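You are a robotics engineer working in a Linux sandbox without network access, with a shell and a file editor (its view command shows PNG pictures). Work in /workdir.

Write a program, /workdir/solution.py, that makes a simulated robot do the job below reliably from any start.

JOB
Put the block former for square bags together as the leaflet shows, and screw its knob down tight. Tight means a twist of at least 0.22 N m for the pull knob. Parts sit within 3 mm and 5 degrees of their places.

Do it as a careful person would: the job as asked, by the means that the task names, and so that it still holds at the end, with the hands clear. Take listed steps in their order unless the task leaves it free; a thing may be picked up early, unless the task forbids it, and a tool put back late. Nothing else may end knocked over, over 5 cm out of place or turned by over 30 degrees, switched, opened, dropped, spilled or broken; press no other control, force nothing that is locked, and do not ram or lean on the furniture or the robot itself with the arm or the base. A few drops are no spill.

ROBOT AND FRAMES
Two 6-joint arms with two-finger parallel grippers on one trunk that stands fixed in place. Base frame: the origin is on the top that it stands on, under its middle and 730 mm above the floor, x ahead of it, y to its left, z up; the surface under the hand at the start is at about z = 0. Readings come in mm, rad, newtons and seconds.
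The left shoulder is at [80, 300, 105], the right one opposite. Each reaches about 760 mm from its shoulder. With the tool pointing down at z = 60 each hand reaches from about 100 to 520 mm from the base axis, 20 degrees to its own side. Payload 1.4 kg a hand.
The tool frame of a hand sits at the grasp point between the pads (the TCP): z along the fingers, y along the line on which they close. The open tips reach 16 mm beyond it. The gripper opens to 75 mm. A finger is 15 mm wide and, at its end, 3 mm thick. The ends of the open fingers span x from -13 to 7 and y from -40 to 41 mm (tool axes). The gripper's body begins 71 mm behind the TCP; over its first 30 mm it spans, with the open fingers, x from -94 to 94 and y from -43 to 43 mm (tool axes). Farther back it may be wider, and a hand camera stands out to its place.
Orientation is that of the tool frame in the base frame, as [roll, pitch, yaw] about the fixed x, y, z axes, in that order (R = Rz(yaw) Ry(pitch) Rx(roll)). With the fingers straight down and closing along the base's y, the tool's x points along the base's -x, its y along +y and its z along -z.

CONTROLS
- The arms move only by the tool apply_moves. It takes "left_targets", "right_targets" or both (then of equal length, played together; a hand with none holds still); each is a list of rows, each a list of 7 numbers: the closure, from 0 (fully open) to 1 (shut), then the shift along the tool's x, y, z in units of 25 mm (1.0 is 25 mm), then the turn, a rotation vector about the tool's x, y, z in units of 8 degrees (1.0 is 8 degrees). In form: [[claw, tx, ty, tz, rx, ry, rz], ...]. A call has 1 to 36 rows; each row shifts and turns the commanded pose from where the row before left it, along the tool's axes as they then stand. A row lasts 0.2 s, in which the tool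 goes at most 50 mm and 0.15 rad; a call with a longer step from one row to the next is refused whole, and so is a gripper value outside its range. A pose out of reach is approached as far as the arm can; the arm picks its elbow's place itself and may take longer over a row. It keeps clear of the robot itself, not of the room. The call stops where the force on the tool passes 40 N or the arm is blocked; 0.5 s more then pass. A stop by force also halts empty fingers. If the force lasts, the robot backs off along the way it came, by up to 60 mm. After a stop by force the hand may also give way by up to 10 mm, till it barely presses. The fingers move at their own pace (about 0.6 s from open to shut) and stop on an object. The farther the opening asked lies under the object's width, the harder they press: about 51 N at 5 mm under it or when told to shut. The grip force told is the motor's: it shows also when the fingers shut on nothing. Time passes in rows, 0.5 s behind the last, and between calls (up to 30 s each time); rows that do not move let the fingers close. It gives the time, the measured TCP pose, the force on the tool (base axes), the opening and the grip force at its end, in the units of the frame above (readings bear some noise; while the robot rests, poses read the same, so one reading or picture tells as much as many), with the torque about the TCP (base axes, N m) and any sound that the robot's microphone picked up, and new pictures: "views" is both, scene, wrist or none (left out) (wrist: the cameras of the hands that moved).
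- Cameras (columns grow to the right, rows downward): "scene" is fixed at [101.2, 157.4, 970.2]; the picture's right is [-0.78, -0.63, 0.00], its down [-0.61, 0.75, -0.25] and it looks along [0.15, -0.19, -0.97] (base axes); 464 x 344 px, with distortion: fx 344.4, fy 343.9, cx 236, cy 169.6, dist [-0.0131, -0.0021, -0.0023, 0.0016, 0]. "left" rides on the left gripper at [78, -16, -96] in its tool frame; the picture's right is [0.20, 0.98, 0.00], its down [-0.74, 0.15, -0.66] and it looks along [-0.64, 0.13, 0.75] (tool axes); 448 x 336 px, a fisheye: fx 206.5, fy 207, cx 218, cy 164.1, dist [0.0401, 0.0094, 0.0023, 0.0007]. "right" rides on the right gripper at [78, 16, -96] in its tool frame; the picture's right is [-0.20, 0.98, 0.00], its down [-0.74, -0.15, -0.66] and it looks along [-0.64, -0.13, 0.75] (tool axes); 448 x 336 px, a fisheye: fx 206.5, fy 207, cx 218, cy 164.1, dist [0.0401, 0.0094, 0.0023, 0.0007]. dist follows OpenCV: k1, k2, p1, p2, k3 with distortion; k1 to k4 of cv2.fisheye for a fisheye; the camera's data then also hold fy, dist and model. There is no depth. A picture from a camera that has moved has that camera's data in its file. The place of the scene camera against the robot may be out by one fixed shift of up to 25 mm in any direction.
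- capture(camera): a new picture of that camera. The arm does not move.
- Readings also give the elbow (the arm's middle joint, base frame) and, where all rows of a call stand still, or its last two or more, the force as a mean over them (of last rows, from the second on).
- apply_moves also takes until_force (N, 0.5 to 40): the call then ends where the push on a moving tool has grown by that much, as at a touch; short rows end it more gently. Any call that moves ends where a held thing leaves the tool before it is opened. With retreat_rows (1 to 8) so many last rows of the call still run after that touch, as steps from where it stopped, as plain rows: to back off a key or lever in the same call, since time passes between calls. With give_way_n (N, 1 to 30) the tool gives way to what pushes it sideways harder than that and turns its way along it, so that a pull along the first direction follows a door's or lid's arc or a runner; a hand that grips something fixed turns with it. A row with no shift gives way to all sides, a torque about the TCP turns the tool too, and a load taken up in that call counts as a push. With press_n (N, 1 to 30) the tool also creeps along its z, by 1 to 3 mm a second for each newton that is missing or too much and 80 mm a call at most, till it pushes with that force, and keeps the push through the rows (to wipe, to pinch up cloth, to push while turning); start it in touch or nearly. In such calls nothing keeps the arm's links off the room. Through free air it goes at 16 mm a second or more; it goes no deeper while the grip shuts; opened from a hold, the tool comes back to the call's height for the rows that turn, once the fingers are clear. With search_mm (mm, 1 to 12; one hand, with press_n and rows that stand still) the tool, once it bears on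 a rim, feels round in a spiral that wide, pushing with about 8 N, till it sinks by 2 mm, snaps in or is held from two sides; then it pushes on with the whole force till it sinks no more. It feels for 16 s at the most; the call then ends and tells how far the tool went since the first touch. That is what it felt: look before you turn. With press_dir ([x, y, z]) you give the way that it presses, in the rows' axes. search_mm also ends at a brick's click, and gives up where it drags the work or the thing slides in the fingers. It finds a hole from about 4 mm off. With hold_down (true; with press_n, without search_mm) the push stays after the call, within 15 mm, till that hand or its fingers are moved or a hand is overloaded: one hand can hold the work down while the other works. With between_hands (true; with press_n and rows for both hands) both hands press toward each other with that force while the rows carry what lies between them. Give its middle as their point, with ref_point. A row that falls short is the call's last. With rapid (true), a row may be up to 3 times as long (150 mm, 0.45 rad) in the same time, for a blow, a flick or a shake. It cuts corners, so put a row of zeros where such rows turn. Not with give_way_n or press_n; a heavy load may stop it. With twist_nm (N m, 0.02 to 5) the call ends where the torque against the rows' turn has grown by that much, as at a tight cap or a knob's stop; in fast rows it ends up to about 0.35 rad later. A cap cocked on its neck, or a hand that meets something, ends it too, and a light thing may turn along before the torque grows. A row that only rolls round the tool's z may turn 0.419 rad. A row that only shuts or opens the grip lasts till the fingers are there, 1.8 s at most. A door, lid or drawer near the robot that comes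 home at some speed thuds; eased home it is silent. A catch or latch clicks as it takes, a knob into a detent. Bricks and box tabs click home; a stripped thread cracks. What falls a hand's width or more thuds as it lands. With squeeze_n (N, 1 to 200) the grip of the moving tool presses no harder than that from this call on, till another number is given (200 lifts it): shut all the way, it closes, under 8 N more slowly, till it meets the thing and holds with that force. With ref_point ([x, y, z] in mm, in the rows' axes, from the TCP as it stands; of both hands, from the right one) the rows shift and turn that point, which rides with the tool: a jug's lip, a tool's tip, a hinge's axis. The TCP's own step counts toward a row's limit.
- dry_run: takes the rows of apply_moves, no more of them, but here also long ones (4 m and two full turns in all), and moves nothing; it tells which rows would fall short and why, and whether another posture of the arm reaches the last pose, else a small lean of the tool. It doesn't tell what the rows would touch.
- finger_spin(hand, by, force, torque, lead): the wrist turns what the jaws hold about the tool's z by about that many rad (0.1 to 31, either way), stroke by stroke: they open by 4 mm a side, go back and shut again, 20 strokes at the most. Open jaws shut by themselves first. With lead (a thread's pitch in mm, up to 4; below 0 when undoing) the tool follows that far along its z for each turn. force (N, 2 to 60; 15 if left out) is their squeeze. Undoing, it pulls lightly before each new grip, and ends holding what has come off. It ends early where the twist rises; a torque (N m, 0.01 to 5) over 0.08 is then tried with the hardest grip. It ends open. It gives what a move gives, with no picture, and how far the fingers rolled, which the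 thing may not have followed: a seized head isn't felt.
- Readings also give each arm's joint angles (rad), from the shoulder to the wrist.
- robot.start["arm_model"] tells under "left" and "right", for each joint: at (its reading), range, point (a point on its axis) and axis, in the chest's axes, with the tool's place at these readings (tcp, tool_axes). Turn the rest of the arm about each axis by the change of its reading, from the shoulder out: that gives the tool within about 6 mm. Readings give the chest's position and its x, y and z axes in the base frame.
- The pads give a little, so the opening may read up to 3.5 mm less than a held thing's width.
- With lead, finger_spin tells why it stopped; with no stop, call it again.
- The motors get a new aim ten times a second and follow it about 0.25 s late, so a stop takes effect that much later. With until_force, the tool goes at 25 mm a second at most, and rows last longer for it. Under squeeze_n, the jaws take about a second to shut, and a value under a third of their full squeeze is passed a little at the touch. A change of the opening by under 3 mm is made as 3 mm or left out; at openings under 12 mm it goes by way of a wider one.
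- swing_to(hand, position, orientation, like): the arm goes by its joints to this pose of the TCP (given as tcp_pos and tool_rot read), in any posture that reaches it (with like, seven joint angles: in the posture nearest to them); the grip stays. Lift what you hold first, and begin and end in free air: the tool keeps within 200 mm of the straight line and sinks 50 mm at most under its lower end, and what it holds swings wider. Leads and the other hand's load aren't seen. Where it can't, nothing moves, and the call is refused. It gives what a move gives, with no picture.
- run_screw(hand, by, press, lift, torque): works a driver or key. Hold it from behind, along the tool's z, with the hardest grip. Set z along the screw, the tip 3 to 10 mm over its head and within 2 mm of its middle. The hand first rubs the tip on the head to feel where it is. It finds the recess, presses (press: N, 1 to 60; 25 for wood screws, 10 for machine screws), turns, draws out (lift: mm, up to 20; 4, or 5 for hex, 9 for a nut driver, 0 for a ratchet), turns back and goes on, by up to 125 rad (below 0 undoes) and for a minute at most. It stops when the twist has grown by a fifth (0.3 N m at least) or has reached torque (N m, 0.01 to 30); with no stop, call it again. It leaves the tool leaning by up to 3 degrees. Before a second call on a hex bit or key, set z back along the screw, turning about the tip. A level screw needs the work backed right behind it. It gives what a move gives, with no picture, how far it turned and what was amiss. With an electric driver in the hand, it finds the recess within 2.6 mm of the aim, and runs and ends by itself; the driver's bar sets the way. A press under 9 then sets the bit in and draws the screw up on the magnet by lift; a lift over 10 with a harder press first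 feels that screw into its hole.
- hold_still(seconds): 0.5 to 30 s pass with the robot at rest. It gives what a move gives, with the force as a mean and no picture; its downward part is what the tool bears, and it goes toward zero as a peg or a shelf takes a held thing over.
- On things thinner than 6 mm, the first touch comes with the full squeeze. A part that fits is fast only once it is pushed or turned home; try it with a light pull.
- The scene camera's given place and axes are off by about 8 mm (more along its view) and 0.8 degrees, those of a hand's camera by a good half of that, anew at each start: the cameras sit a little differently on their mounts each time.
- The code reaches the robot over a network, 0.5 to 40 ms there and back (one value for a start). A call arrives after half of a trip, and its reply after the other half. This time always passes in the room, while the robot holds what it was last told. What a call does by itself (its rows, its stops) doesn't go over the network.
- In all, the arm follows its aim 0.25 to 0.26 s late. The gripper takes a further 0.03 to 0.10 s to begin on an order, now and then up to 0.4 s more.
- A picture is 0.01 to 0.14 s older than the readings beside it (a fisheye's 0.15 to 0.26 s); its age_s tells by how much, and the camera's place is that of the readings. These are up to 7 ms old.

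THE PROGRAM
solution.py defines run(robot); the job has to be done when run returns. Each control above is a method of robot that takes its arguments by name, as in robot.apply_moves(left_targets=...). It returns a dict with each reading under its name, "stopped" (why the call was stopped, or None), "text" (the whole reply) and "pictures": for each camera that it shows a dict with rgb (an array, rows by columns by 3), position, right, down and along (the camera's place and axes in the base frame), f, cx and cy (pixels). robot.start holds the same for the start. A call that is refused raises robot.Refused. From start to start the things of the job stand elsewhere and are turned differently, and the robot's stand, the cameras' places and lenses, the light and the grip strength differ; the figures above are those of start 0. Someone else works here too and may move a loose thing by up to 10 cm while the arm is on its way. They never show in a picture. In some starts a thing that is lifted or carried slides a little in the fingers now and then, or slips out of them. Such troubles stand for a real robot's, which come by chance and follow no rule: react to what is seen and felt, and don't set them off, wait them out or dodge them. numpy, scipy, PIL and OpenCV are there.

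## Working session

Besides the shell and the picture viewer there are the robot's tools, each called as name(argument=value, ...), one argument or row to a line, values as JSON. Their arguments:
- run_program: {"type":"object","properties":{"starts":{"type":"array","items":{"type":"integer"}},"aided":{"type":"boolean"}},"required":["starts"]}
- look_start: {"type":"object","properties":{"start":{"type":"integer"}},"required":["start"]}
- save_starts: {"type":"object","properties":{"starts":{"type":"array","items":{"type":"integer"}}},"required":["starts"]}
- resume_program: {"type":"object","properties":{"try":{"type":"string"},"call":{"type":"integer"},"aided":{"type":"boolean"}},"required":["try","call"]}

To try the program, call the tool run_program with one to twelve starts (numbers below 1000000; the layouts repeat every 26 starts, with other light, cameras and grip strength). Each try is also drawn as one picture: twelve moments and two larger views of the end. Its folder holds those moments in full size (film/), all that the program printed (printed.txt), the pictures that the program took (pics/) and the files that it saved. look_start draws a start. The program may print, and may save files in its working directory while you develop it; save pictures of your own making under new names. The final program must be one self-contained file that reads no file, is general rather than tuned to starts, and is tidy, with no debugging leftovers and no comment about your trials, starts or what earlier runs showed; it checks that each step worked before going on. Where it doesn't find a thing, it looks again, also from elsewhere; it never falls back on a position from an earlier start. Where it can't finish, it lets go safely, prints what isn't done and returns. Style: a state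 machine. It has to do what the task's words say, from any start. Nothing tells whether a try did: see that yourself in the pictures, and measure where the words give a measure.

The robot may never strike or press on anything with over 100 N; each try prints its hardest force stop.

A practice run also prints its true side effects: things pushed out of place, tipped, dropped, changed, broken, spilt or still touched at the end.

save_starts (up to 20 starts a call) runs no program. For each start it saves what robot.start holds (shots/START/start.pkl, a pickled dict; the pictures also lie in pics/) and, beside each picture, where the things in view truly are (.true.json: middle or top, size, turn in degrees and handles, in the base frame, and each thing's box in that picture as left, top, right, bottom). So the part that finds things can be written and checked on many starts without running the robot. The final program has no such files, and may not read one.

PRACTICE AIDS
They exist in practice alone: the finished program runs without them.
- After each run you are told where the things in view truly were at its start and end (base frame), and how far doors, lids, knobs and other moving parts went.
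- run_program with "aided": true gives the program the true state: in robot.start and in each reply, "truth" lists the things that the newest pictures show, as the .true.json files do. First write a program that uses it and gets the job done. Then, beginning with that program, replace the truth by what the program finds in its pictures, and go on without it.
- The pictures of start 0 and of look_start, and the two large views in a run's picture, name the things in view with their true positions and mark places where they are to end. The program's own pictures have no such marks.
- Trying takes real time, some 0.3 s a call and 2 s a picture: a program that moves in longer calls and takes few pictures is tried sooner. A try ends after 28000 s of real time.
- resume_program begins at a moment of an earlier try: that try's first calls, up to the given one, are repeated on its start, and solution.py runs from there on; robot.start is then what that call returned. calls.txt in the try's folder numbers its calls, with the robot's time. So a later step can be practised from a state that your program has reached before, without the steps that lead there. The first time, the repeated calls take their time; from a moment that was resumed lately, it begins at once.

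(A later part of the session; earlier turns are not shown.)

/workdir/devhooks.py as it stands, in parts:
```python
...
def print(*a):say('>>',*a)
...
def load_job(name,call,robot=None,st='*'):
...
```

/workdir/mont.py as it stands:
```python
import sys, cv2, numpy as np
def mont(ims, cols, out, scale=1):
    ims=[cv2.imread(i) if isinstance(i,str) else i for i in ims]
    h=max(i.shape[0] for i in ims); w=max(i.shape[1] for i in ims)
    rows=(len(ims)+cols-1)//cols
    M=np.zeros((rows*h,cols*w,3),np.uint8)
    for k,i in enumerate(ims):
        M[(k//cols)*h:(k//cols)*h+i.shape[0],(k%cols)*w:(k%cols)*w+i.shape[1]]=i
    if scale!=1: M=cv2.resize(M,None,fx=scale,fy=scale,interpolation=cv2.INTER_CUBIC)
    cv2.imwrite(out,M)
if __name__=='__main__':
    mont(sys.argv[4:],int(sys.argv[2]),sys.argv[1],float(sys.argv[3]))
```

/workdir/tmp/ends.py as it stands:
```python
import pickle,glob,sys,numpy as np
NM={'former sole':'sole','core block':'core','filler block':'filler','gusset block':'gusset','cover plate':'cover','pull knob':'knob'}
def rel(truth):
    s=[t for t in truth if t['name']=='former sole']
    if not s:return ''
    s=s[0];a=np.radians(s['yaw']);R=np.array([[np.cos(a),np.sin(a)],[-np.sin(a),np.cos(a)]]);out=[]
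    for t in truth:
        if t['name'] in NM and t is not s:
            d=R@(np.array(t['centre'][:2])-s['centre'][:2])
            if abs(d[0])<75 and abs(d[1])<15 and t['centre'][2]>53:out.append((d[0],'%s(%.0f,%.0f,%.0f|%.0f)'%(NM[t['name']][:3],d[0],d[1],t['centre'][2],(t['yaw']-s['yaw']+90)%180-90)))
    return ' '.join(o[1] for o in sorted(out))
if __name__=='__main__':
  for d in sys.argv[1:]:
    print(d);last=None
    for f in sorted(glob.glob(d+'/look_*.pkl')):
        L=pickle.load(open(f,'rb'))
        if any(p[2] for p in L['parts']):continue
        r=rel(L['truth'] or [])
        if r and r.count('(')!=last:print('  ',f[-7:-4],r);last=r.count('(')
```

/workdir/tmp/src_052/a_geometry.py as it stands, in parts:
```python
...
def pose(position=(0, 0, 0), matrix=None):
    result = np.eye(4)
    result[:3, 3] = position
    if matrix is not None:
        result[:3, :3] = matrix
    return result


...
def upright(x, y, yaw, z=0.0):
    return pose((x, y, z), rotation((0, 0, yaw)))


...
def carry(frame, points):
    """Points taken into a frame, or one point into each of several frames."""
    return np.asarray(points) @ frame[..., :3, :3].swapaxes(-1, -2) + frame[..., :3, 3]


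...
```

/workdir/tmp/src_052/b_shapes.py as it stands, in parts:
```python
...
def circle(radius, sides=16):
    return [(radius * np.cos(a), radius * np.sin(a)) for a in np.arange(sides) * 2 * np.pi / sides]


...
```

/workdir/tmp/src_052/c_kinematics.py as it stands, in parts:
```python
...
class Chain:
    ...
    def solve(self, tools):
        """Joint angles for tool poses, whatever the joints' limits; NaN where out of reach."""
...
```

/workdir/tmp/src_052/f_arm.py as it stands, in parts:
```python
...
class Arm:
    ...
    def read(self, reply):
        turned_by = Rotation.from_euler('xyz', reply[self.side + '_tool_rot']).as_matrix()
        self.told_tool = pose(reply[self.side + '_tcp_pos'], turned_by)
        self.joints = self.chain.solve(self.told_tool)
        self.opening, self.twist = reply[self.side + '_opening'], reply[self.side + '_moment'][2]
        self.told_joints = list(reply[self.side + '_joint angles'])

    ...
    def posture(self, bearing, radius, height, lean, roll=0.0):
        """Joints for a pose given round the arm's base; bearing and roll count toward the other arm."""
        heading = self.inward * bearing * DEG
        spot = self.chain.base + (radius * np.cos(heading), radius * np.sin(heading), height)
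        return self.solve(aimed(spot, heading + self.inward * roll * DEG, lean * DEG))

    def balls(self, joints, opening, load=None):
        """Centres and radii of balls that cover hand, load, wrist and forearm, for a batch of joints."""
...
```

run_program(
  starts=[220],
)

```text
start 220: the program ran to its end; ended at 80 s after 37 calls; force stops 0; side effects: none; picture: runs/054_start220/film.png
truly, at the start (base frame, mm): former sole middle [332.0, 498.0, 63.0], turned 119.0 degrees; core block middle [338.0, 153.0, 50.0], turned 17.0 degrees; filler block middle [538.0, 319.0, 50.0], turned 16.0 degrees; gusset block middle [373.0, 239.0, 50.0], turned -52.0 degrees; filler block middle [254.0, 48.0, 50.0], turned -129.0 degrees; gusset block middle [428.0, 116.0, 50.0], turned -172.0 degrees; cover plate middle [232.0, 304.0, 6.0], turned 110.0 degrees; pull knob middle [421.0, 307.0, 18.0], turned 83.0 degrees; leaflet middle [609.0, 39.0, 133.0], turned -131.0 degrees
truly, at the end (base frame, mm): former sole middle [332.0, 498.0, 63.0], turned 119.0 degrees; core block middle [338.0, 153.0, 50.0], turned 17.0 degrees; filler block middle [538.0, 319.0, 50.0], turned 16.0 degrees; gusset block middle [373.0, 239.0, 50.0], turned -52.0 degrees; filler block middle [254.0, 48.0, 50.0], turned -129.0 degrees; gusset block middle [428.0, 116.0, 50.0], turned -172.0 degrees; cover plate middle [232.0, 304.0, 6.0], turned 110.0 degrees; pull knob middle [421.0, 307.0, 18.0], turned 83.0 degrees
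```

```bash
cd /workdir && cut -c1-330 runs/054_start220/log.txt | head -60; cat runs/054_start220/calls.txt | head -20
```

```text
[0 t0] STATE survey
[0 t0] WALL [711.  38.   0.] -126.6 LEAF [656.  79.   0.] -134.6
[12 t21] WALL [715. -37.   0.] -132.0 LEAF [623.  46.   0.] -132.0
[12 t21] WALL [690.  51.   0.] -121.3 LEAF [639.  82.   0.] -133.3
[12 t21] STATE look_around
[17 t37] look 1 l NEW gus[367, 243, 50] up[0.0, 0.0, 1.0] s0.82 c0.94 r350 
[17 t37] WALL [690.  51.   0.] -121.3 LEAF [639.  82.   0.] -133.3
[19 t43] look 2 l NEW fil[246, 51, 50] up[0.0, -0.0, 1.0] s0.76 c0.90 r300 
[19 t43] WALL [690.  51.   0.] -121.3 LEAF [639.  82.   0.] -133.3
[21 t50] look 3 l  
[21 t50] WALL [690.  51.   0.] -121.3 LEAF [639.  82.   0.] -133.3
[23 t54] look 4 l  
[23 t54] WALL [690.  51.   0.] -121.3 LEAF [639.  82.   0.] -133.3
[25 t57] look 5 l  
[25 t57] WALL [690.  51.   0.] -121.3 LEAF [639.  82.   0.] -133.3
[27 t61] look 6 l  
[27 t61] WALL [690.  51.   0.] -121.3 LEAF [639.  82.   0.] -133.3
[29 t65] look 7 r  
[29 t65] WALL [690.  51.   0.] -121.3 LEAF [639.  82.   0.] -133.3
[31 t69] look 8 r  
[31 t69] WALL [690.  51.   0.] -121.3 LEAF [639.  82.   0.] -133.3
[33 t74] look 9 r  
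[33 t74] WALL [701.  38.   0.] -125.3 LEAF [639.  82.   0.] -133.3
[35 t77] look 10 r  
[35 t77] WALL [701.  38.   0.] -125.3 LEAF [639.  82.   0.] -133.3
[37 t80] look 11 r  
[37 t80] WALL [701.  38.   0.] -125.3 LEAF [639.  82.   0.] -133.3
[37 t80] STATE plan
[37 t80] >> Not done: the sole is not in place; the core is not in place; the first filler is not in place; the second filler is not in place; the first gusset is not in place; the second gusset is not in place; the cover is not in place; the knob is not in place; the knob is not screwed down tight
[37 t80] real 61 s cpu 23
1 4.3 s apply_moves
2 7.9 s apply_moves
3 8.8 s apply_moves
4 9.5 s apply_moves
5 11.5 s apply_moves
6 12.2 s apply_moves
7 14.2 s apply_moves
8 15.2 s apply_moves
9 15.9 s apply_moves
10 17.9 s apply_moves
11 18.6 s apply_moves
12 20.6 s apply_moves
13 30.8 s swing_to
14 33.1 s apply_moves
15 33.9 s swing_to
16 36.0 s apply_moves
17 36.7 s apply_moves
18 42.4 s apply_moves
19 43.1 s apply_moves
20 49.0 s apply_moves
```

```bash
cd /workdir && cat devload.py; ls shots | tr '\n' ' '; ls runs/054_start220; cat tmp/surv.py | head -40; python3 - <<'E'
import pickle,numpy as np
np.set_printoptions(precision=2,suppress=True,linewidth=160)
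exec(open('devload.py').read())
J=pickle.load(open('runs/054_start220/joints.pkl','rb'))
for j in J:
    if j['side']=='right':print(j['call'],j['rows'],j['after'],(j['cmd']-j['after'])*57.3,j['force'])
E
```

```text
import glob,pickle,sys,time
sys.path.insert(0,'/workdir')
for _f in sorted(glob.glob('/workdir/src/*.py')):exec(compile(open(_f).read(),_f,'exec'))
np.set_printoptions(linewidth=200,suppress=True,precision=2)
NM={'former sole':'sole','core block':'core','filler block':'filler','gusset block':'gusset','cover plate':'cover','pull knob':'knob'}
from mont import mont
PAL=dict(table=(160,90,30),sole=(255,255,255),core=(90,190,255),filler=(30,30,200),gusset=(0,200,0),cover=(0,255,255),knob=(255,0,255))
def classim(p):return sum(v[...,None]*np.float32(PAL[k]) for k,v in p.shares.items() if k in PAL).astype(np.uint8)
0 1 10 11 12 13 14 140 15 16 166 17 18 19 192 2 20 21 218 22 23 24 244 25 26 27 270 28 29 296 3 30 31 32 322 33 34 348 35 36 37 374 38 39 4 400 426 452 478 5 504 530 556 582 6 608 634 7 8 9 calls.txt
dbg_001.jpg
dbg_002.jpg
dbg_003.jpg
dbg_004.jpg
dbg_005.jpg
dbg_006.jpg
dbg_007.jpg
dbg_008.jpg
dbg_009.jpg
dbg_010.jpg
dbg_011.jpg
film
film.png
job_012_002_look_around.pkl
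job_037_003_plan.pkl
joints.pkl
log.txt
look_001.pkl
look_002.pkl
look_003.pkl
look_004.pkl
look_005.pkl
look_006.pkl
look_007.pkl
look_008.pkl
look_009.pkl
look_010.pkl
look_011.pkl
overview.pkl
pics
printed.txt
solution.py
exec(open('/workdir/devload.py').read())
LAY=pickle.load(open('tmp/layouts.pkl','rb'));NM2=NM
class R:pass
def report(sc,s):
    T=[t for t in LAY[s%26] if t['name'] in NM];out=[];used=set()
    for t in T:
        c=[(length(p.middle()[:2]-t['centre'][:2]),i) for i,p in enumerate(sc.parts) if p.kind==NM[t['name']]]
        if not c or min(c)[0]>45:out.append('MISS '+NM[t['name']]+str(t['centre'][:2]));continue
        d,i=min(c);p=sc.parts[i];used.add(i);out.append('%s %.0f/%.0f'%(p.kind[:3],d,wrap(yaw_of(p.frame)-t['yaw']*DEG,SYMMETRY[p.kind])/DEG))
    out+=['EXTRA %s %s t%d'%(p.kind,p.middle().round(),p.trust) for i,p in enumerate(sc.parts) if i not in used]
    return ', '.join(out)
def leaf(sc,s):
    L=[t for t in LAY[s%26] if t['name']=='leaflet'][0];return np.round([*(sc.leaflet[:2,3]-L['centre'][:2]),wrap(yaw_of(sc.leaflet)-L['yaw']*DEG)/DEG])
def go(d):
    s=int(d.split('start')[-1]);D=pickle.load(open(d+'/log.pkl','rb'));r=R();r.start=D['start'];rig=Rig(r);sc=Scene(rig);t0=time.time();ok=[]
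    def sight(e):
        a=rig.arms[e['side']=='right'];a.joints,a.opening=e['joints'],e['opening'];S=Sight(a,e['pic']);sc.sights.append(S);return S
    for a in rig.arms:sc.sights.append(Sight(a,r.start['pictures'][a.side]))
    for e in D['log']:
        if e['tag'][2]>300:
            S=sight(e)
            if e['tag'][0]==5:ok.append(sc.measure_mount(S))
    sc.find_leaflet(True);l0=leaf(sc,s);t1=time.time()
    for S in sc.sights:sc.study(S)
    sc.find_leaflet();l1=leaf(sc,s)
    for e in D['log']:
        if e['tag'][2]<=300:sc.study(sight(e))
    sc.find_leaflet()
    print(s,ok,l0,l1,leaf(sc,s),'%.0fs %.0fs'%(t1-t0,time.time()-t1),'\n   ',report(sc,s),flush=True)
    return sc
if __name__=='__main__':
    ds=sorted(glob.glob('runs/01[12]_start*'))
    if len(sys.argv)>1:ds=[d for d in ds if d.split('start')[-1] in sys.argv[1:]]
    from multiprocessing import Pool
    def f(d):go(d)
    Pool(2).map(f,ds,1)
2 15 [ 0.09 -0.33  1.29  1.46  1.57  0.01] [-0.11 -0.18  0.55 -0.88  0.24 -0.54] [0.6, 2.4, 3.4]
8 2 [ 0.09 -0.33  1.29  1.46  1.57  0.01] [-0.07 -0.16  0.47 -0.82  0.27 -0.51] [-0.4, 0.0, 0.7]
9 1 [ 0.09 -0.33  1.29  1.46  1.57  0.01] [-0.07 -0.16  0.47 -0.82  0.27 -0.51] [0.5, 0.1, 1.2]
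10 7 [ 0.77 -0.33  1.29  1.45  1.55  0.  ] [ 0.91 -0.16  0.44 -0.45  0.94 -0.21] [2.5, -1.4, 3.5]
11 1 [ 0.77 -0.33  1.29  1.45  1.56  0.  ] [ 0.84 -0.22  0.52 -0.52  0.78 -0.26] [3.0, -0.8, 4.2]
12 7 [ 0.08 -0.47  1.34  1.51  1.57 -0.  ] [ 0.52 -0.07  0.59  0.63  0.15  0.18] [1.1, 2.5, 3.6]
14 9 [-0.59 -0.32  1.29  1.41  1.6   0.  ] [-0.02  0.13 -0.48 -0.79  0.46  0.85] [0.4, 2.6, -3.0]
28 13 [ 0.6  -0.27  1.45  1.42  1.56 -0.01] [ 0.39  0.75  0.07  1.03 -0.43 -0.58] [0.2, -1.1, 2.1]
29 1 [ 0.6  -0.27  1.45  1.42  1.56 -0.01] [ 0.39  0.75  0.07  1.03 -0.43 -0.58] [0.5, -1.7, 1.5]
30 11 [ 1.06 -0.25  1.75  1.47  1.47 -0.5 ] [ 0.4   0.37  0.8   0.28 -0.38 -0.55] [1.9, 0.0, 2.0]
31 1 [ 1.06 -0.25  1.75  1.47  1.47 -0.5 ] [ 0.41  0.4   0.76  0.28 -0.36 -0.43] [0.9, -1.4, 2.4]
32 14 [ 0.17 -0.27  1.71  1.42  1.58 -0.01] [-0.36 -0.3  -1.3  -0.27  0.39  0.85] [-0.3, 1.7, -3.1]
33 1 [ 0.17 -0.27  1.71  1.42  1.58 -0.01] [-0.37 -0.23 -1.34 -0.19  0.3   0.72] [-1.1, 1.7, -3.1]
34 6 [-0.16 -0.28  1.43  1.42  1.6   0.01] [-0.68 -0.27 -0.99  0.81  0.2   0.18] [-1.2, 1.3, -4.6]
35 1 [-0.16 -0.28  1.43  1.42  1.6   0.01] [-0.69 -0.25 -1.    0.8   0.17  0.12] [0.2, 0.8, -4.8]
36 7 [-0.58 -0.32  1.28  1.41  1.61  0.  ] [-0.72 -0.41 -0.83 -0.65  0.02 -0.38] [0.6, 2.5, -2.7]
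37 1 [-0.58 -0.32  1.28  1.41  1.61  0.  ] [-0.72 -0.43 -0.79 -0.67  0.02 -0.38] [1.2, 2.4, -3.2]
```

```bash
cd /workdir && cat > tmp/t_wall.py <<'E'
exec(open('/workdir/devload.py').read())
exec(open('/workdir/devhooks.py').read())
import os
os.chdir('/workdir/tmp')
job,_=load_job(sys.argv[1],37)
sc=job.scene
S=3
im=np.zeros((*sc.bare.shape,3),np.uint8);im[sc.bare]=(200,140,60)
im=cv2.resize(im,None,fx=2*S,fy=2*S,interpolation=cv2.INTER_NEAREST)
def px(p):return (int((p[1]+805)/5*S),int((p[0]+105)/5*S))
def line(w,c):cv2.line(im,px(carry(w,(-2000,0,0))),px(carry(w,(2000,0,0))),c,1)
line(sc.wall,(0,0,255))
line(upright(690,51,-121.3*DEG),(0,255,255))
for a in job.rig.arms:
    for P in PARKING[:1]:
        c,r=a.balls(a.posture(*P)[None],75)
        for cc,rr in zip(c[0],r):cv2.circle(im,px(cc),int(rr/5*S),(255,255,255),1)
        print(a.side,(-(c[0]-sc.wall[:3,3])@sc.wall[:3,1]-r).min())
cv2.imwrite('/workdir/tmp/a.png',im[::-1,::-1])
E
python3 tmp/t_wall.py 054_start220; python3 mont.py tmp/m.png 3 0.95 runs/054_start220/pics/0{3[5-9],4}*_right.png
```

```text
(no output)
```

View /workdir/tmp/a.png

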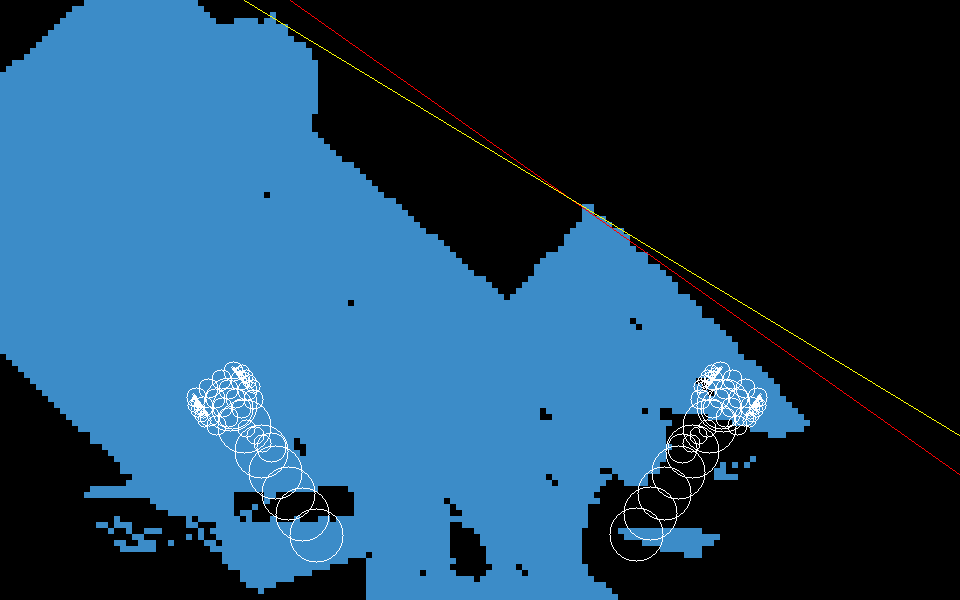

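View /workdir/tmp/m.png

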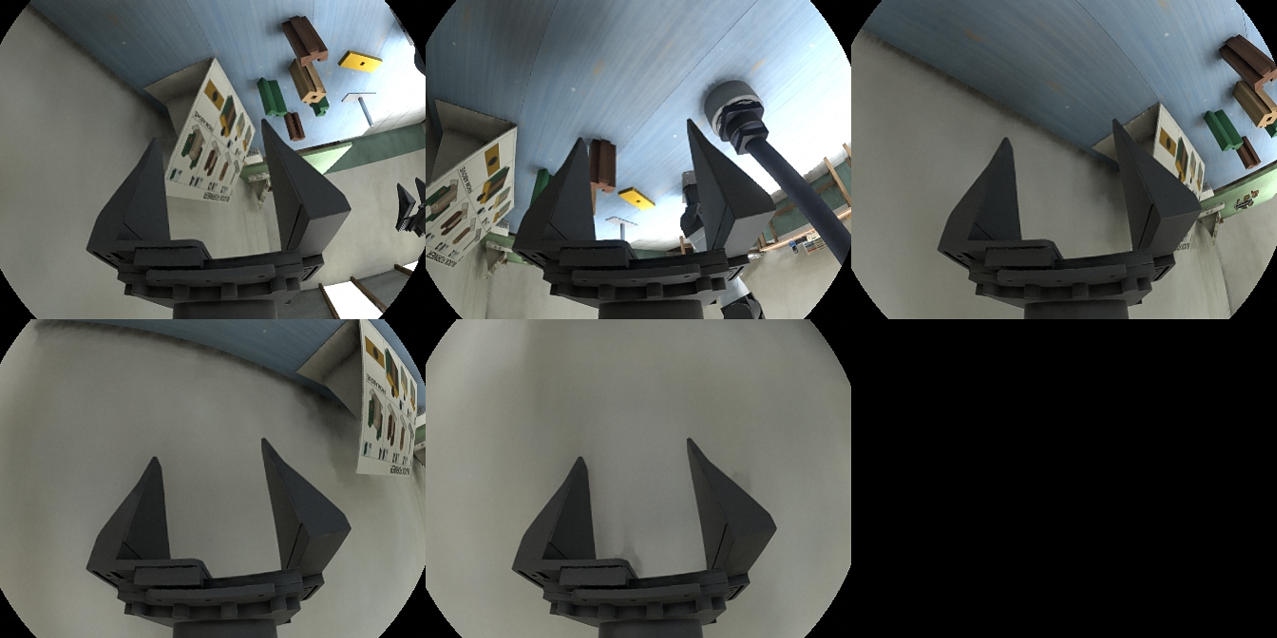

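```bash
cd /workdir && cat > solution.py <<'E'
def run(robot):
    print(robot.start['text'])
    r=robot.hold_still(seconds=1.0)
    print(r['text'])
E
```

```text
(no output)
```

resume_program(
  try="053_start220",
  call=36,
)

```text
start 220: the program ran to its end; ended at 83 s after 1 calls; force stops 0; side effects: none; picture: runs/055_start220/film.png
truly, at the start (base frame, mm): former sole middle [332.0, 498.0, 63.0], turned 119.0 degrees; core block middle [338.0, 153.0, 50.0], turned 17.0 degrees; filler block middle [538.0, 319.0, 50.0], turned 16.0 degrees; gusset block middle [373.0, 239.0, 50.0], turned -52.0 degrees; filler block middle [254.0, 48.0, 50.0], turned -129.0 degrees; gusset block middle [428.0, 116.0, 50.0], turned -172.0 degrees; cover plate middle [232.0, 304.0, 6.0], turned 110.0 degrees; pull knob middle [421.0, 307.0, 18.0], turned 83.0 degrees; leaflet middle [609.0, 39.0, 133.0], turned -131.0 degrees
truly, at the end (base frame, mm): former sole middle [332.0, 498.0, 63.0], turned 119.0 degrees; core block middle [338.0, 153.0, 50.0], turned 17.0 degrees; filler block middle [538.0, 319.0, 50.0], turned 16.0 degrees; gusset block middle [373.0, 239.0, 50.0], turned -52.0 degrees; filler block middle [254.0, 48.0, 50.0], turned -129.0 degrees; gusset block middle [428.0, 116.0, 50.0], turned -172.0 degrees; cover plate middle [232.0, 304.0, 6.0], turned 110.0 degrees; pull knob middle [421.0, 307.0, 18.0], turned 83.0 degrees
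t: 81.2
left_tcp_pos: [260.8, 434.3, 343.7]
left_tool_rot: [-3.098, 0.778, -2.433]
left_force: [-0.5, -0.1, 0.5]
left_moment: [-0.01, -0.02, -0.01]
left_opening: 74.9
left_gripper_force: 0.0
left_joint angles: [-0.569, -0.318, 0.0, 1.276, 1.403, 1.625, 0.098]
left_elbow: [7.8, 265.9, 356.0]
right_tcp_pos: [231.5, -413.3, 213.8]
right_tool_rot: [-3.128, 0.286, 2.566]
right_force: [0.0, -0.3, 0.4]
right_moment: [0.02, 0.0, -0.05]
right_opening: 74.9
right_gripper_force: 0.0
right_joint angles: [-0.572, -0.278, 0.0, 1.689, 1.443, 1.585, 0.003]
right_elbow: [15.9, -271.9, 358.9]
right joints allow a turn about the tool's z of: [2.269, -2.269]
the right forearm leant on something, up to 13 N
chest position: [-0.0, 0.0, 104.8]
chest axes: [[1.0, 0.0, 0.0], [0.0, 1.0, 0.0], [0.0, 0.0, 1.0]]
stops so far: 1
stopped in row 7 (right hand): the arm was blocked; the commanded pose is now the measured one
t: 82.7
left_tcp_pos: [260.8, 434.3, 343.7]
left_tool_rot: [-3.098, 0.778, -2.433]
left_force: [-0.8, 0.5, -0.6]
left_mean force: [-0.37, 0.19, -0.08]
left_moment: [0.0, 0.03, -0.04]
left_opening: 74.9
left_gripper_force: 0.0
left_joint angles: [-0.569, -0.318, 0.0, 1.276, 1.403, 1.623, 0.098]
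left_elbow: [7.8, 265.9, 356.0]
right_tcp_pos: [231.6, -413.3, 213.9]
right_tool_rot: [-3.128, 0.286, 2.566]
right_force: [-0.7, -1.0, 0.1]
right_mean force: [-0.3, 0.22, -0.22]
right_moment: [0.01, 0.01, 0.03]
right_opening: 74.9
right_gripper_force: 0.2
right_joint angles: [-0.572, -0.278, 0.0, 1.689, 1.443, 1.585, 0.003]
right_elbow: [15.9, -271.9, 358.9]
chest position: [-0.0, 0.0, 104.8]
chest axes: [[1.0, 0.0, 0.0], [0.0, 1.0, 0.0], [0.0, 0.0, 1.0]]
stops so far: 1
```

```bash
cd /workdir && cat src/c_kinematics.py; cat > tmp/t_wall2.py <<'E'
exec(open('/workdir/devload.py').read())
exec(open('/workdir/devhooks.py').read())
import os,builtins
os.chdir('/workdir/tmp')
job,_=load_job('054_start220',37)
sc=job.scene;a=job.rig.arms[1]
tool=pose([231.5, -413.3, 213.8],Rotation.from_euler('xyz',[-3.128, 0.286, 2.566]).as_matrix())
n=np.array([0.718,-0.696,0])
P=builtins.print
for name,q in [('stop',a.chain.solve(tool))]+[(str(v),a.posture(*v)) for v in MORE_VIEWS+PARKING+FIRST_VIEWS]:
    c,r=a.balls(q[None],75);g=522-c[0]@n-r
    P(name,q,'gap %.0f ball %d/%d'%(g.min(),g.argmin(),len(g)),c[0][g.argmin()],'links',g[-7:])
q=a.chain.solve(tool);c,r=a.balls(q[None],75);P(c[0][-7:]);P(a.errors[STAND],a.errors[OFFSET]/DEG)
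E
python3 tmp/t_wall2.py; grep -rl "leant" runs/*/log.txt runs/*/printed.txt 2>/dev/null | head
```

```text
# ----------------------------------------------------------------------------
# Kinematics of one arm, as its motors read it; every function takes batches
# ----------------------------------------------------------------------------
MOVING_JOINTS = [0, 1, 3, 4, 5, 6]
FINGERS_DOWN = np.diag([-1.0, 1.0, -1.0])


def about(axis, angles):
    angles = np.asarray(angles, float)
    result = np.zeros(angles.shape + (3, 3))
    a, b = (axis + 1) % 3, (axis + 2) % 3
    result[..., axis, axis] = 1
    result[..., a, a] = result[..., b, b] = np.cos(angles)
    result[..., b, a] = np.sin(angles)
    result[..., a, b] = -np.sin(angles)
    return result


def aimed(position, heading, lean):
    """A tool pose with level jaws, whose fingers lean from straight down toward the heading."""
    return pose(position, about(2, heading) @ about(1, -lean) @ FINGERS_DOWN)


class Chain:
    """Base turn, three parallel hinges, a side swing and a roll, measured from the arm model."""

    def __init__(self, model, chest):
        at = np.array(model['at'])[MOVING_JOINTS]
        points = np.array(model['point'])[MOVING_JOINTS] + chest
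        axes = np.array(model['axis'])[MOVING_JOINTS]
        self.limits = np.array(model['range'])[MOVING_JOINTS]
        self.sign = -np.sign(axes[0, 2])
        self.base = points[0] * (1, 1, 0)
        wrist = points[5] + axes[5] * ((points[4] - points[5]) @ axes[5])
        heading = about(2, -self.sign * at[0])
        spots = [self.base, points[1], points[2], points[3], wrist]
        hinges = np.r_[0, np.cumsum(at[1:4])]
        self.links = np.array([(heading @ about(1, hinge)).T @ (end - start) * (1, 0, 1)
                               for hinge, start, end in zip(hinges, spots, spots[1:])])
        self.slants = np.arctan2(self.links[1:3, 0], self.links[1:3, 2])
        self.straight = self.slants[0] - self.slants[1]
        self.reach = np.zeros(3)
        self.reach = self.forward(at)[:3, :3].T @ (np.array(model['tcp']) + chest - wrist)

    def frames(self, joints):
        """Places of shoulder, elbow, wrist hinge and wrist centre; axes of the swung link and the tool."""
        joints = np.asarray(joints, float)
        heading = about(2, -self.sign * joints[..., 0])
        hinges = np.cumsum(joints[..., 1:4], -1)
        spots = [self.base + heading @ self.links[0]]
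        for index in range(3):
            spots.append(spots[-1] + (heading @ about(1, hinges[..., index])) @ self.links[index + 1])
        swung = heading @ about(1, hinges[..., 2] - np.pi) @ about(0, self.sign * (joints[..., 4] - np.pi / 2))
        return spots, swung, swung @ about(2, self.sign * joints[..., 5]) @ FINGERS_DOWN

    def forward(self, joints):
        spots, _, tool = self.frames(joints)
        result = np.zeros(tool.shape[:-2] + (4, 4))
        result[..., :3, :3], result[..., :3, 3], result[..., 3, 3] = tool, spots[3] + tool @ self.reach, 1
        return result

    def solve(self, tools):
        """Joint angles for tool poses, whatever the joints' limits; NaN where out of reach."""
        tools = np.asarray(tools, float)
        wrist = tools[..., :3, 3] - tools[..., :3, :3] @ self.reach - self.base
        heading = np.arctan2(wrist[..., 1], wrist[..., 0])
        rest = about(2, -heading) @ tools[..., :3, :3] @ FINGERS_DOWN
        swing = np.arcsin(np.clip(-rest[..., 1, 2], -1, 1))
        last = np.arctan2(rest[..., 0, 2], rest[..., 2, 2]) + np.pi
        roll = np.arctan2(rest[..., 1, 0], rest[..., 1, 1])
        hinge = (about(2, -heading) @ wrist[..., None])[..., 0] - about(1, last) @ self.links[3] - self.links[0]
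        span = np.hypot(hinge[..., 0], hinge[..., 2])
        upper, fore = np.linalg.norm(self.links[1:3], axis=1)
        with np.errstate(invalid='ignore'):
            bend = np.arccos((span ** 2 - upper ** 2 - fore ** 2) / (2 * upper * fore))
        first = (np.arctan2(hinge[..., 0], hinge[..., 2]) - self.slants[0]
                 - np.arctan2(fore * np.sin(bend), upper + fore * np.cos(bend)))
        second = bend + self.straight
        return np.stack([-self.sign * heading, first, second, wrap(last - first - second),
                         np.pi / 2 + self.sign * swing, self.sign * roll], -1)

    def slack(self, joints):
        """How far, in rad, the nearest joint is from an end of its range; a nearly straight elbow has little left."""
        room = np.minimum(joints - self.limits[:, 0], self.limits[:, 1] - joints).min(-1)
        room = np.minimum(room, (joints[..., 2] - self.straight) ** 2 / 3)
        return np.where(np.isnan(room), -1.0, room)

    def gravity(self, joints):
        """Rough torques of the arm's own weight about its joints, in N m."""
        (shoulder, elbow, hinge, wrist), swung, tool = self.frames(joints)
        lumps = [(1.2, (shoulder + elbow) / 2), (1.0, (elbow + hinge) / 2), (0.85, wrist),
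                 (0.7, wrist + tool @ (9.0, 0.0, 70.0))]
        across = about(2, -self.sign * np.asarray(joints)[..., 0])[..., 1]
        axes = [(shoulder, across, 0), (elbow, across, 1), (hinge, across, 2), (wrist, self.sign * swung[..., 0], 3)]
        torques = [sum((np.cross(centre - point, -9.81e-3 * mass * UP) * axis).sum(-1)
                       for mass, centre in lumps[first:]) for point, axis, first in axes]
        return np.stack([0 * torques[0]] + torques + [0 * torques[0]], -1)
stop [-0.57 -0.28  1.69  1.44  1.59  0.  ] gap -23 ball 70/76 [ 270.73 -438.22  399.82] links [ 31.48 -23.38  50.46 107.44 164.42 221.39 278.37]
(35, 230, 280, 30) [ 0.6  -0.27  1.43  1.43  1.57 -0.01] gap 163 ball 44/76 [ 287.55 -201.25  349.92] links [189.2  179.6  197.   206.57 216.14 225.72 235.29]
(60, 190, 190, 10, 30) [ 1.07 -0.25  1.76  1.46  1.49 -0.49] gap 212 ball 75/76 [  34.61 -342.92  360.18] links [280.45 295.99 278.27 261.82 245.37 228.92 212.47]
(10, 200, 205, 14) [ 0.17 -0.26  1.71  1.43  1.58 -0.  ] gap 70 ball 48/76 [ 322.84 -292.3   302.49] links [105.48  72.67 116.16 150.52 184.88 219.25 253.61]
(-10, 230, 280, 30) [-0.17 -0.27  1.44  1.43  1.59  0.  ] gap 16 ball 48/76 [ 310.41 -382.79  390.3 ] links [ 71.06  29.72 101.48 142.99 184.51 226.03 267.55]
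(-35, 200, 205, 14) [-0.6  -0.26  1.71  1.43  1.59  0.  ] gap -31 ball 70/76 [ 272.25 -447.84  391.11] links [ 24.29 -31.17  41.87  99.97 158.08 216.18 274.29]
(-20, 200, 190, 15, 80) [-0.34 -0.23  1.74  1.57  1.33 -1.39] gap -11 ball 70/76 [ 302.2  -388.37  364.9 ] links [ 41.43 -11.29  44.61  99.44 154.26 209.08 263.9 ]
(-35, 230, 335, 42) [-0.59 -0.32  1.29  1.42  1.6   0.01] gap 13 ball 48/76 [ 232.61 -467.32  449.33] links [ 74.71  32.27 123.34 164.64 205.94 247.25 288.55]
(-35, 230, 335, 42) [-0.59 -0.32  1.29  1.42  1.6   0.01] gap 13 ball 48/76 [ 232.61 -467.32  449.33] links [ 74.71  32.27 123.34 164.64 205.94 247.25 288.55]
(-25, 190, 335, 42) [-0.41 -0.43  1.33  1.49  1.6   0.01] gap 54 ball 48/76 [ 222.79 -417.9   449.33] links [118.93  78.51 165.22 201.47 237.73 273.99 310.24]
(-10, 180, 335, 42) [-0.16 -0.45  1.33  1.5   1.59  0.01] gap 77 ball 48/76 [ 237.91 -370.01  449.33] links [140.23 104.94 180.72 211.59 242.45 273.32 304.18]
(5, 180, 335, 42) [ 0.09 -0.45  1.33  1.5   1.58 -0.  ] gap 102 ball 48/76 [ 249.97 -321.58  449.33] links [157.8  129.85 190.09 214.52 238.95 263.38 287.8 ]
(5, 230, 335, 42) [ 0.09 -0.31  1.29  1.42  1.58 -0.  ] gap 69 ball 48/76 [ 299.78 -317.22  449.33] links [125.06  97.06 157.43 184.71 211.99 239.27 266.55]
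(45, 230, 335, 42) [ 0.77 -0.32  1.28  1.41  1.56 -0.01] gap 205 ball 44/76 [ 256.46 -173.72  406.1 ] links [221.77 220.83 223.89 224.72 225.55 226.38 227.21]
[[ 223.66 -407.95  384.57]
 [ 270.73 -438.22  399.82]
 [ 207.03 -397.83  455.92]
 [ 158.19 -366.35  431.42]
 [ 109.35 -334.87  406.92]
 [  60.51 -303.4   382.42]
 [  11.67 -271.92  357.92]]
[ 2.2  -1.6   0.42 -0.   -0.01  0.  ] [ 0.13 -0.41  0.49  0.99 -0.59  0.37]
runs/055_start220/printed.txt
```

View /workdir/runs/055_start220/film.png

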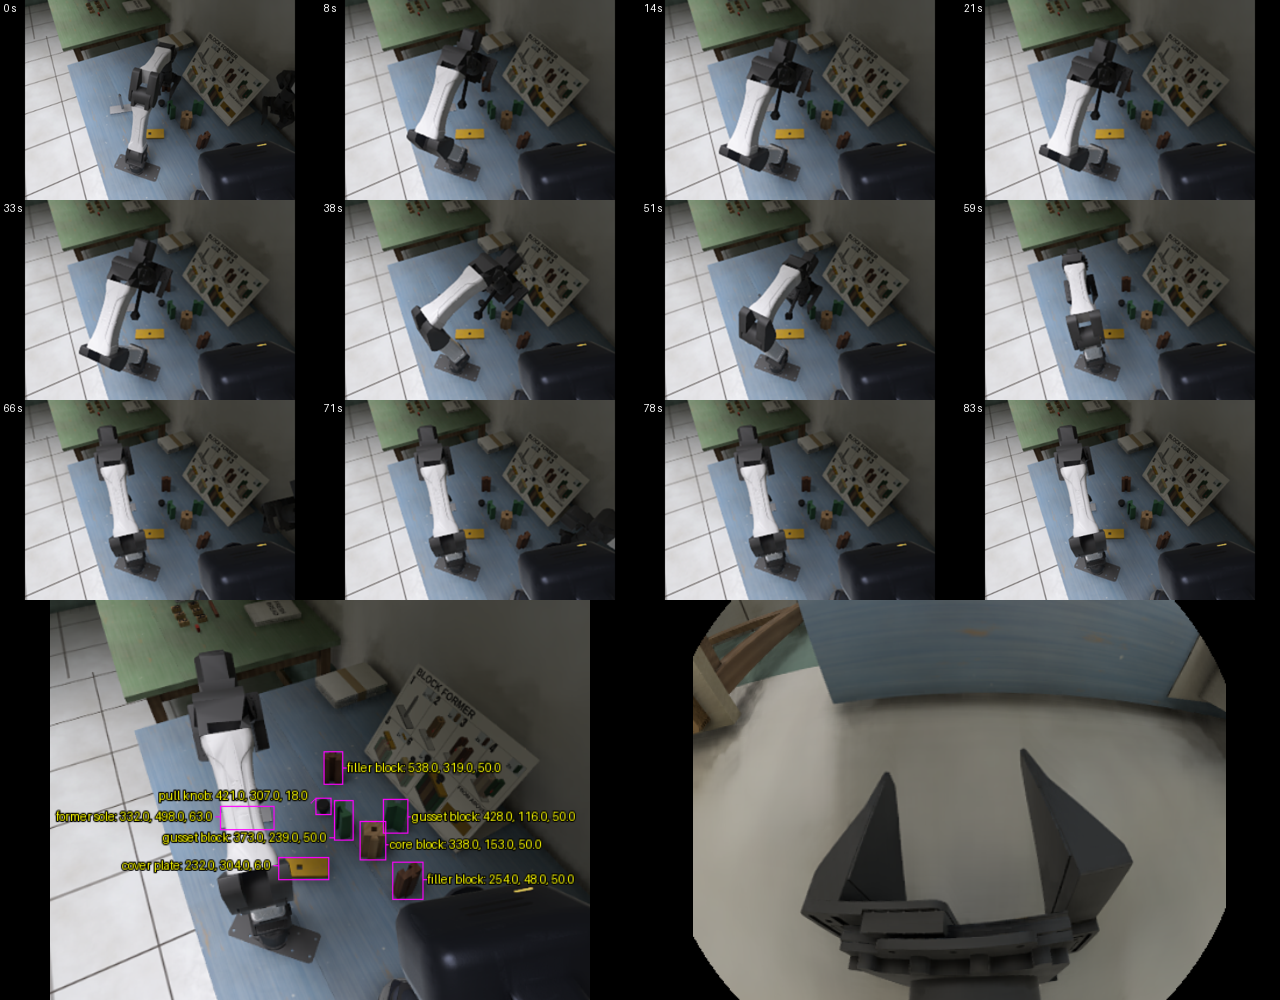

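```bash
cd /workdir && grep -n "wall" src/*.py && python3 - <<'E'
exec(open('tmp/ed.py').read())
print(open('tmp/ed.py').read())
E
ls -d runs/04[6-9]* runs/05[01]* | tr '\n' ' '
```

```text
src/g_scene.py:155:        self.leaflet, self.leaflet_margin, self.wall = None, LEAFLET_MARGIN, None
src/g_scene.py:528:        self.find_wall()
src/g_scene.py:530:    def find_wall(self):
src/g_scene.py:531:        """The wall rises behind the leaflet, on the nearest line beyond which no table top is seen."""
src/g_scene.py:534:        walls = [self.leaflet @ turn(z=angle * DEG) @ shift(y=depth)
src/g_scene.py:536:        self.wall = min(walls, key=lambda wall: (wall[:3, 3] - (250, 0, 0)) @ wall[:3, 1]
src/g_scene.py:537:                        + 2 * np.sum((table - wall[:3, 3]) @ wall[:3, 1] > 0))
src/h_room.py:29:        bodies += [leaflet_planes(scene.leaflet_margin) @ inverse(scene.leaflet), WALL @ inverse(scene.wall), *extra]
src/j_job.py:123:        """Rise, check each camera against its fingers, and find the leaflet, the wall and the first parts."""
src/j_job.py:153:                    scene.find_wall()
def _p(f):return f if '.' in f else '/workdir/src/%s.py'%f
def sub(f,a,b,n=1):
    f=_p(f);s=open(f).read();assert s.count(a)>=1,(f,a);assert n==0 or s.count(a)==n,(f,a,s.count(a));open(f,'w').write(s.replace(a,b))
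def between(f,a,b,new):
    f=_p(f);s=open(f).read();assert s.count(a)==1,(f,a,s.count(a));i=s.index(a);j=s.index(b,i+1) if b else len(s);open(f,'w').write(s[:i]+new+s[j:])

runs/046_start150 runs/046_start151 runs/046_start152 runs/046_start153 runs/046_start154 runs/046_start155 runs/046_start156 runs/046_start157 runs/046_start158 runs/046_start159 runs/046_start160 runs/046_start161 runs/047_start162 runs/047_start163 runs/047_start164 runs/047_start165 runs/047_start167 runs/047_start168 runs/047_start169 runs/047_start170 runs/047_start171 runs/047_start172 runs/047_start173 runs/047_start174 runs/048_start175 runs/048_start176 runs/048_start177 runs/048_start178 runs/048_start179 runs/048_start180 runs/048_start181 runs/048_start182 runs/048_start183 runs/048_start184 runs/048_start185 runs/048_start186 runs/049_start175 runs/049_start183 runs/050_start187 runs/050_start188 runs/050_start189 runs/050_start190 runs/050_start191 runs/050_start193 runs/050_start194 runs/050_start195 runs/050_start196 runs/050_start197 runs/050_start198 runs/050_start199 runs/051_start194 
```

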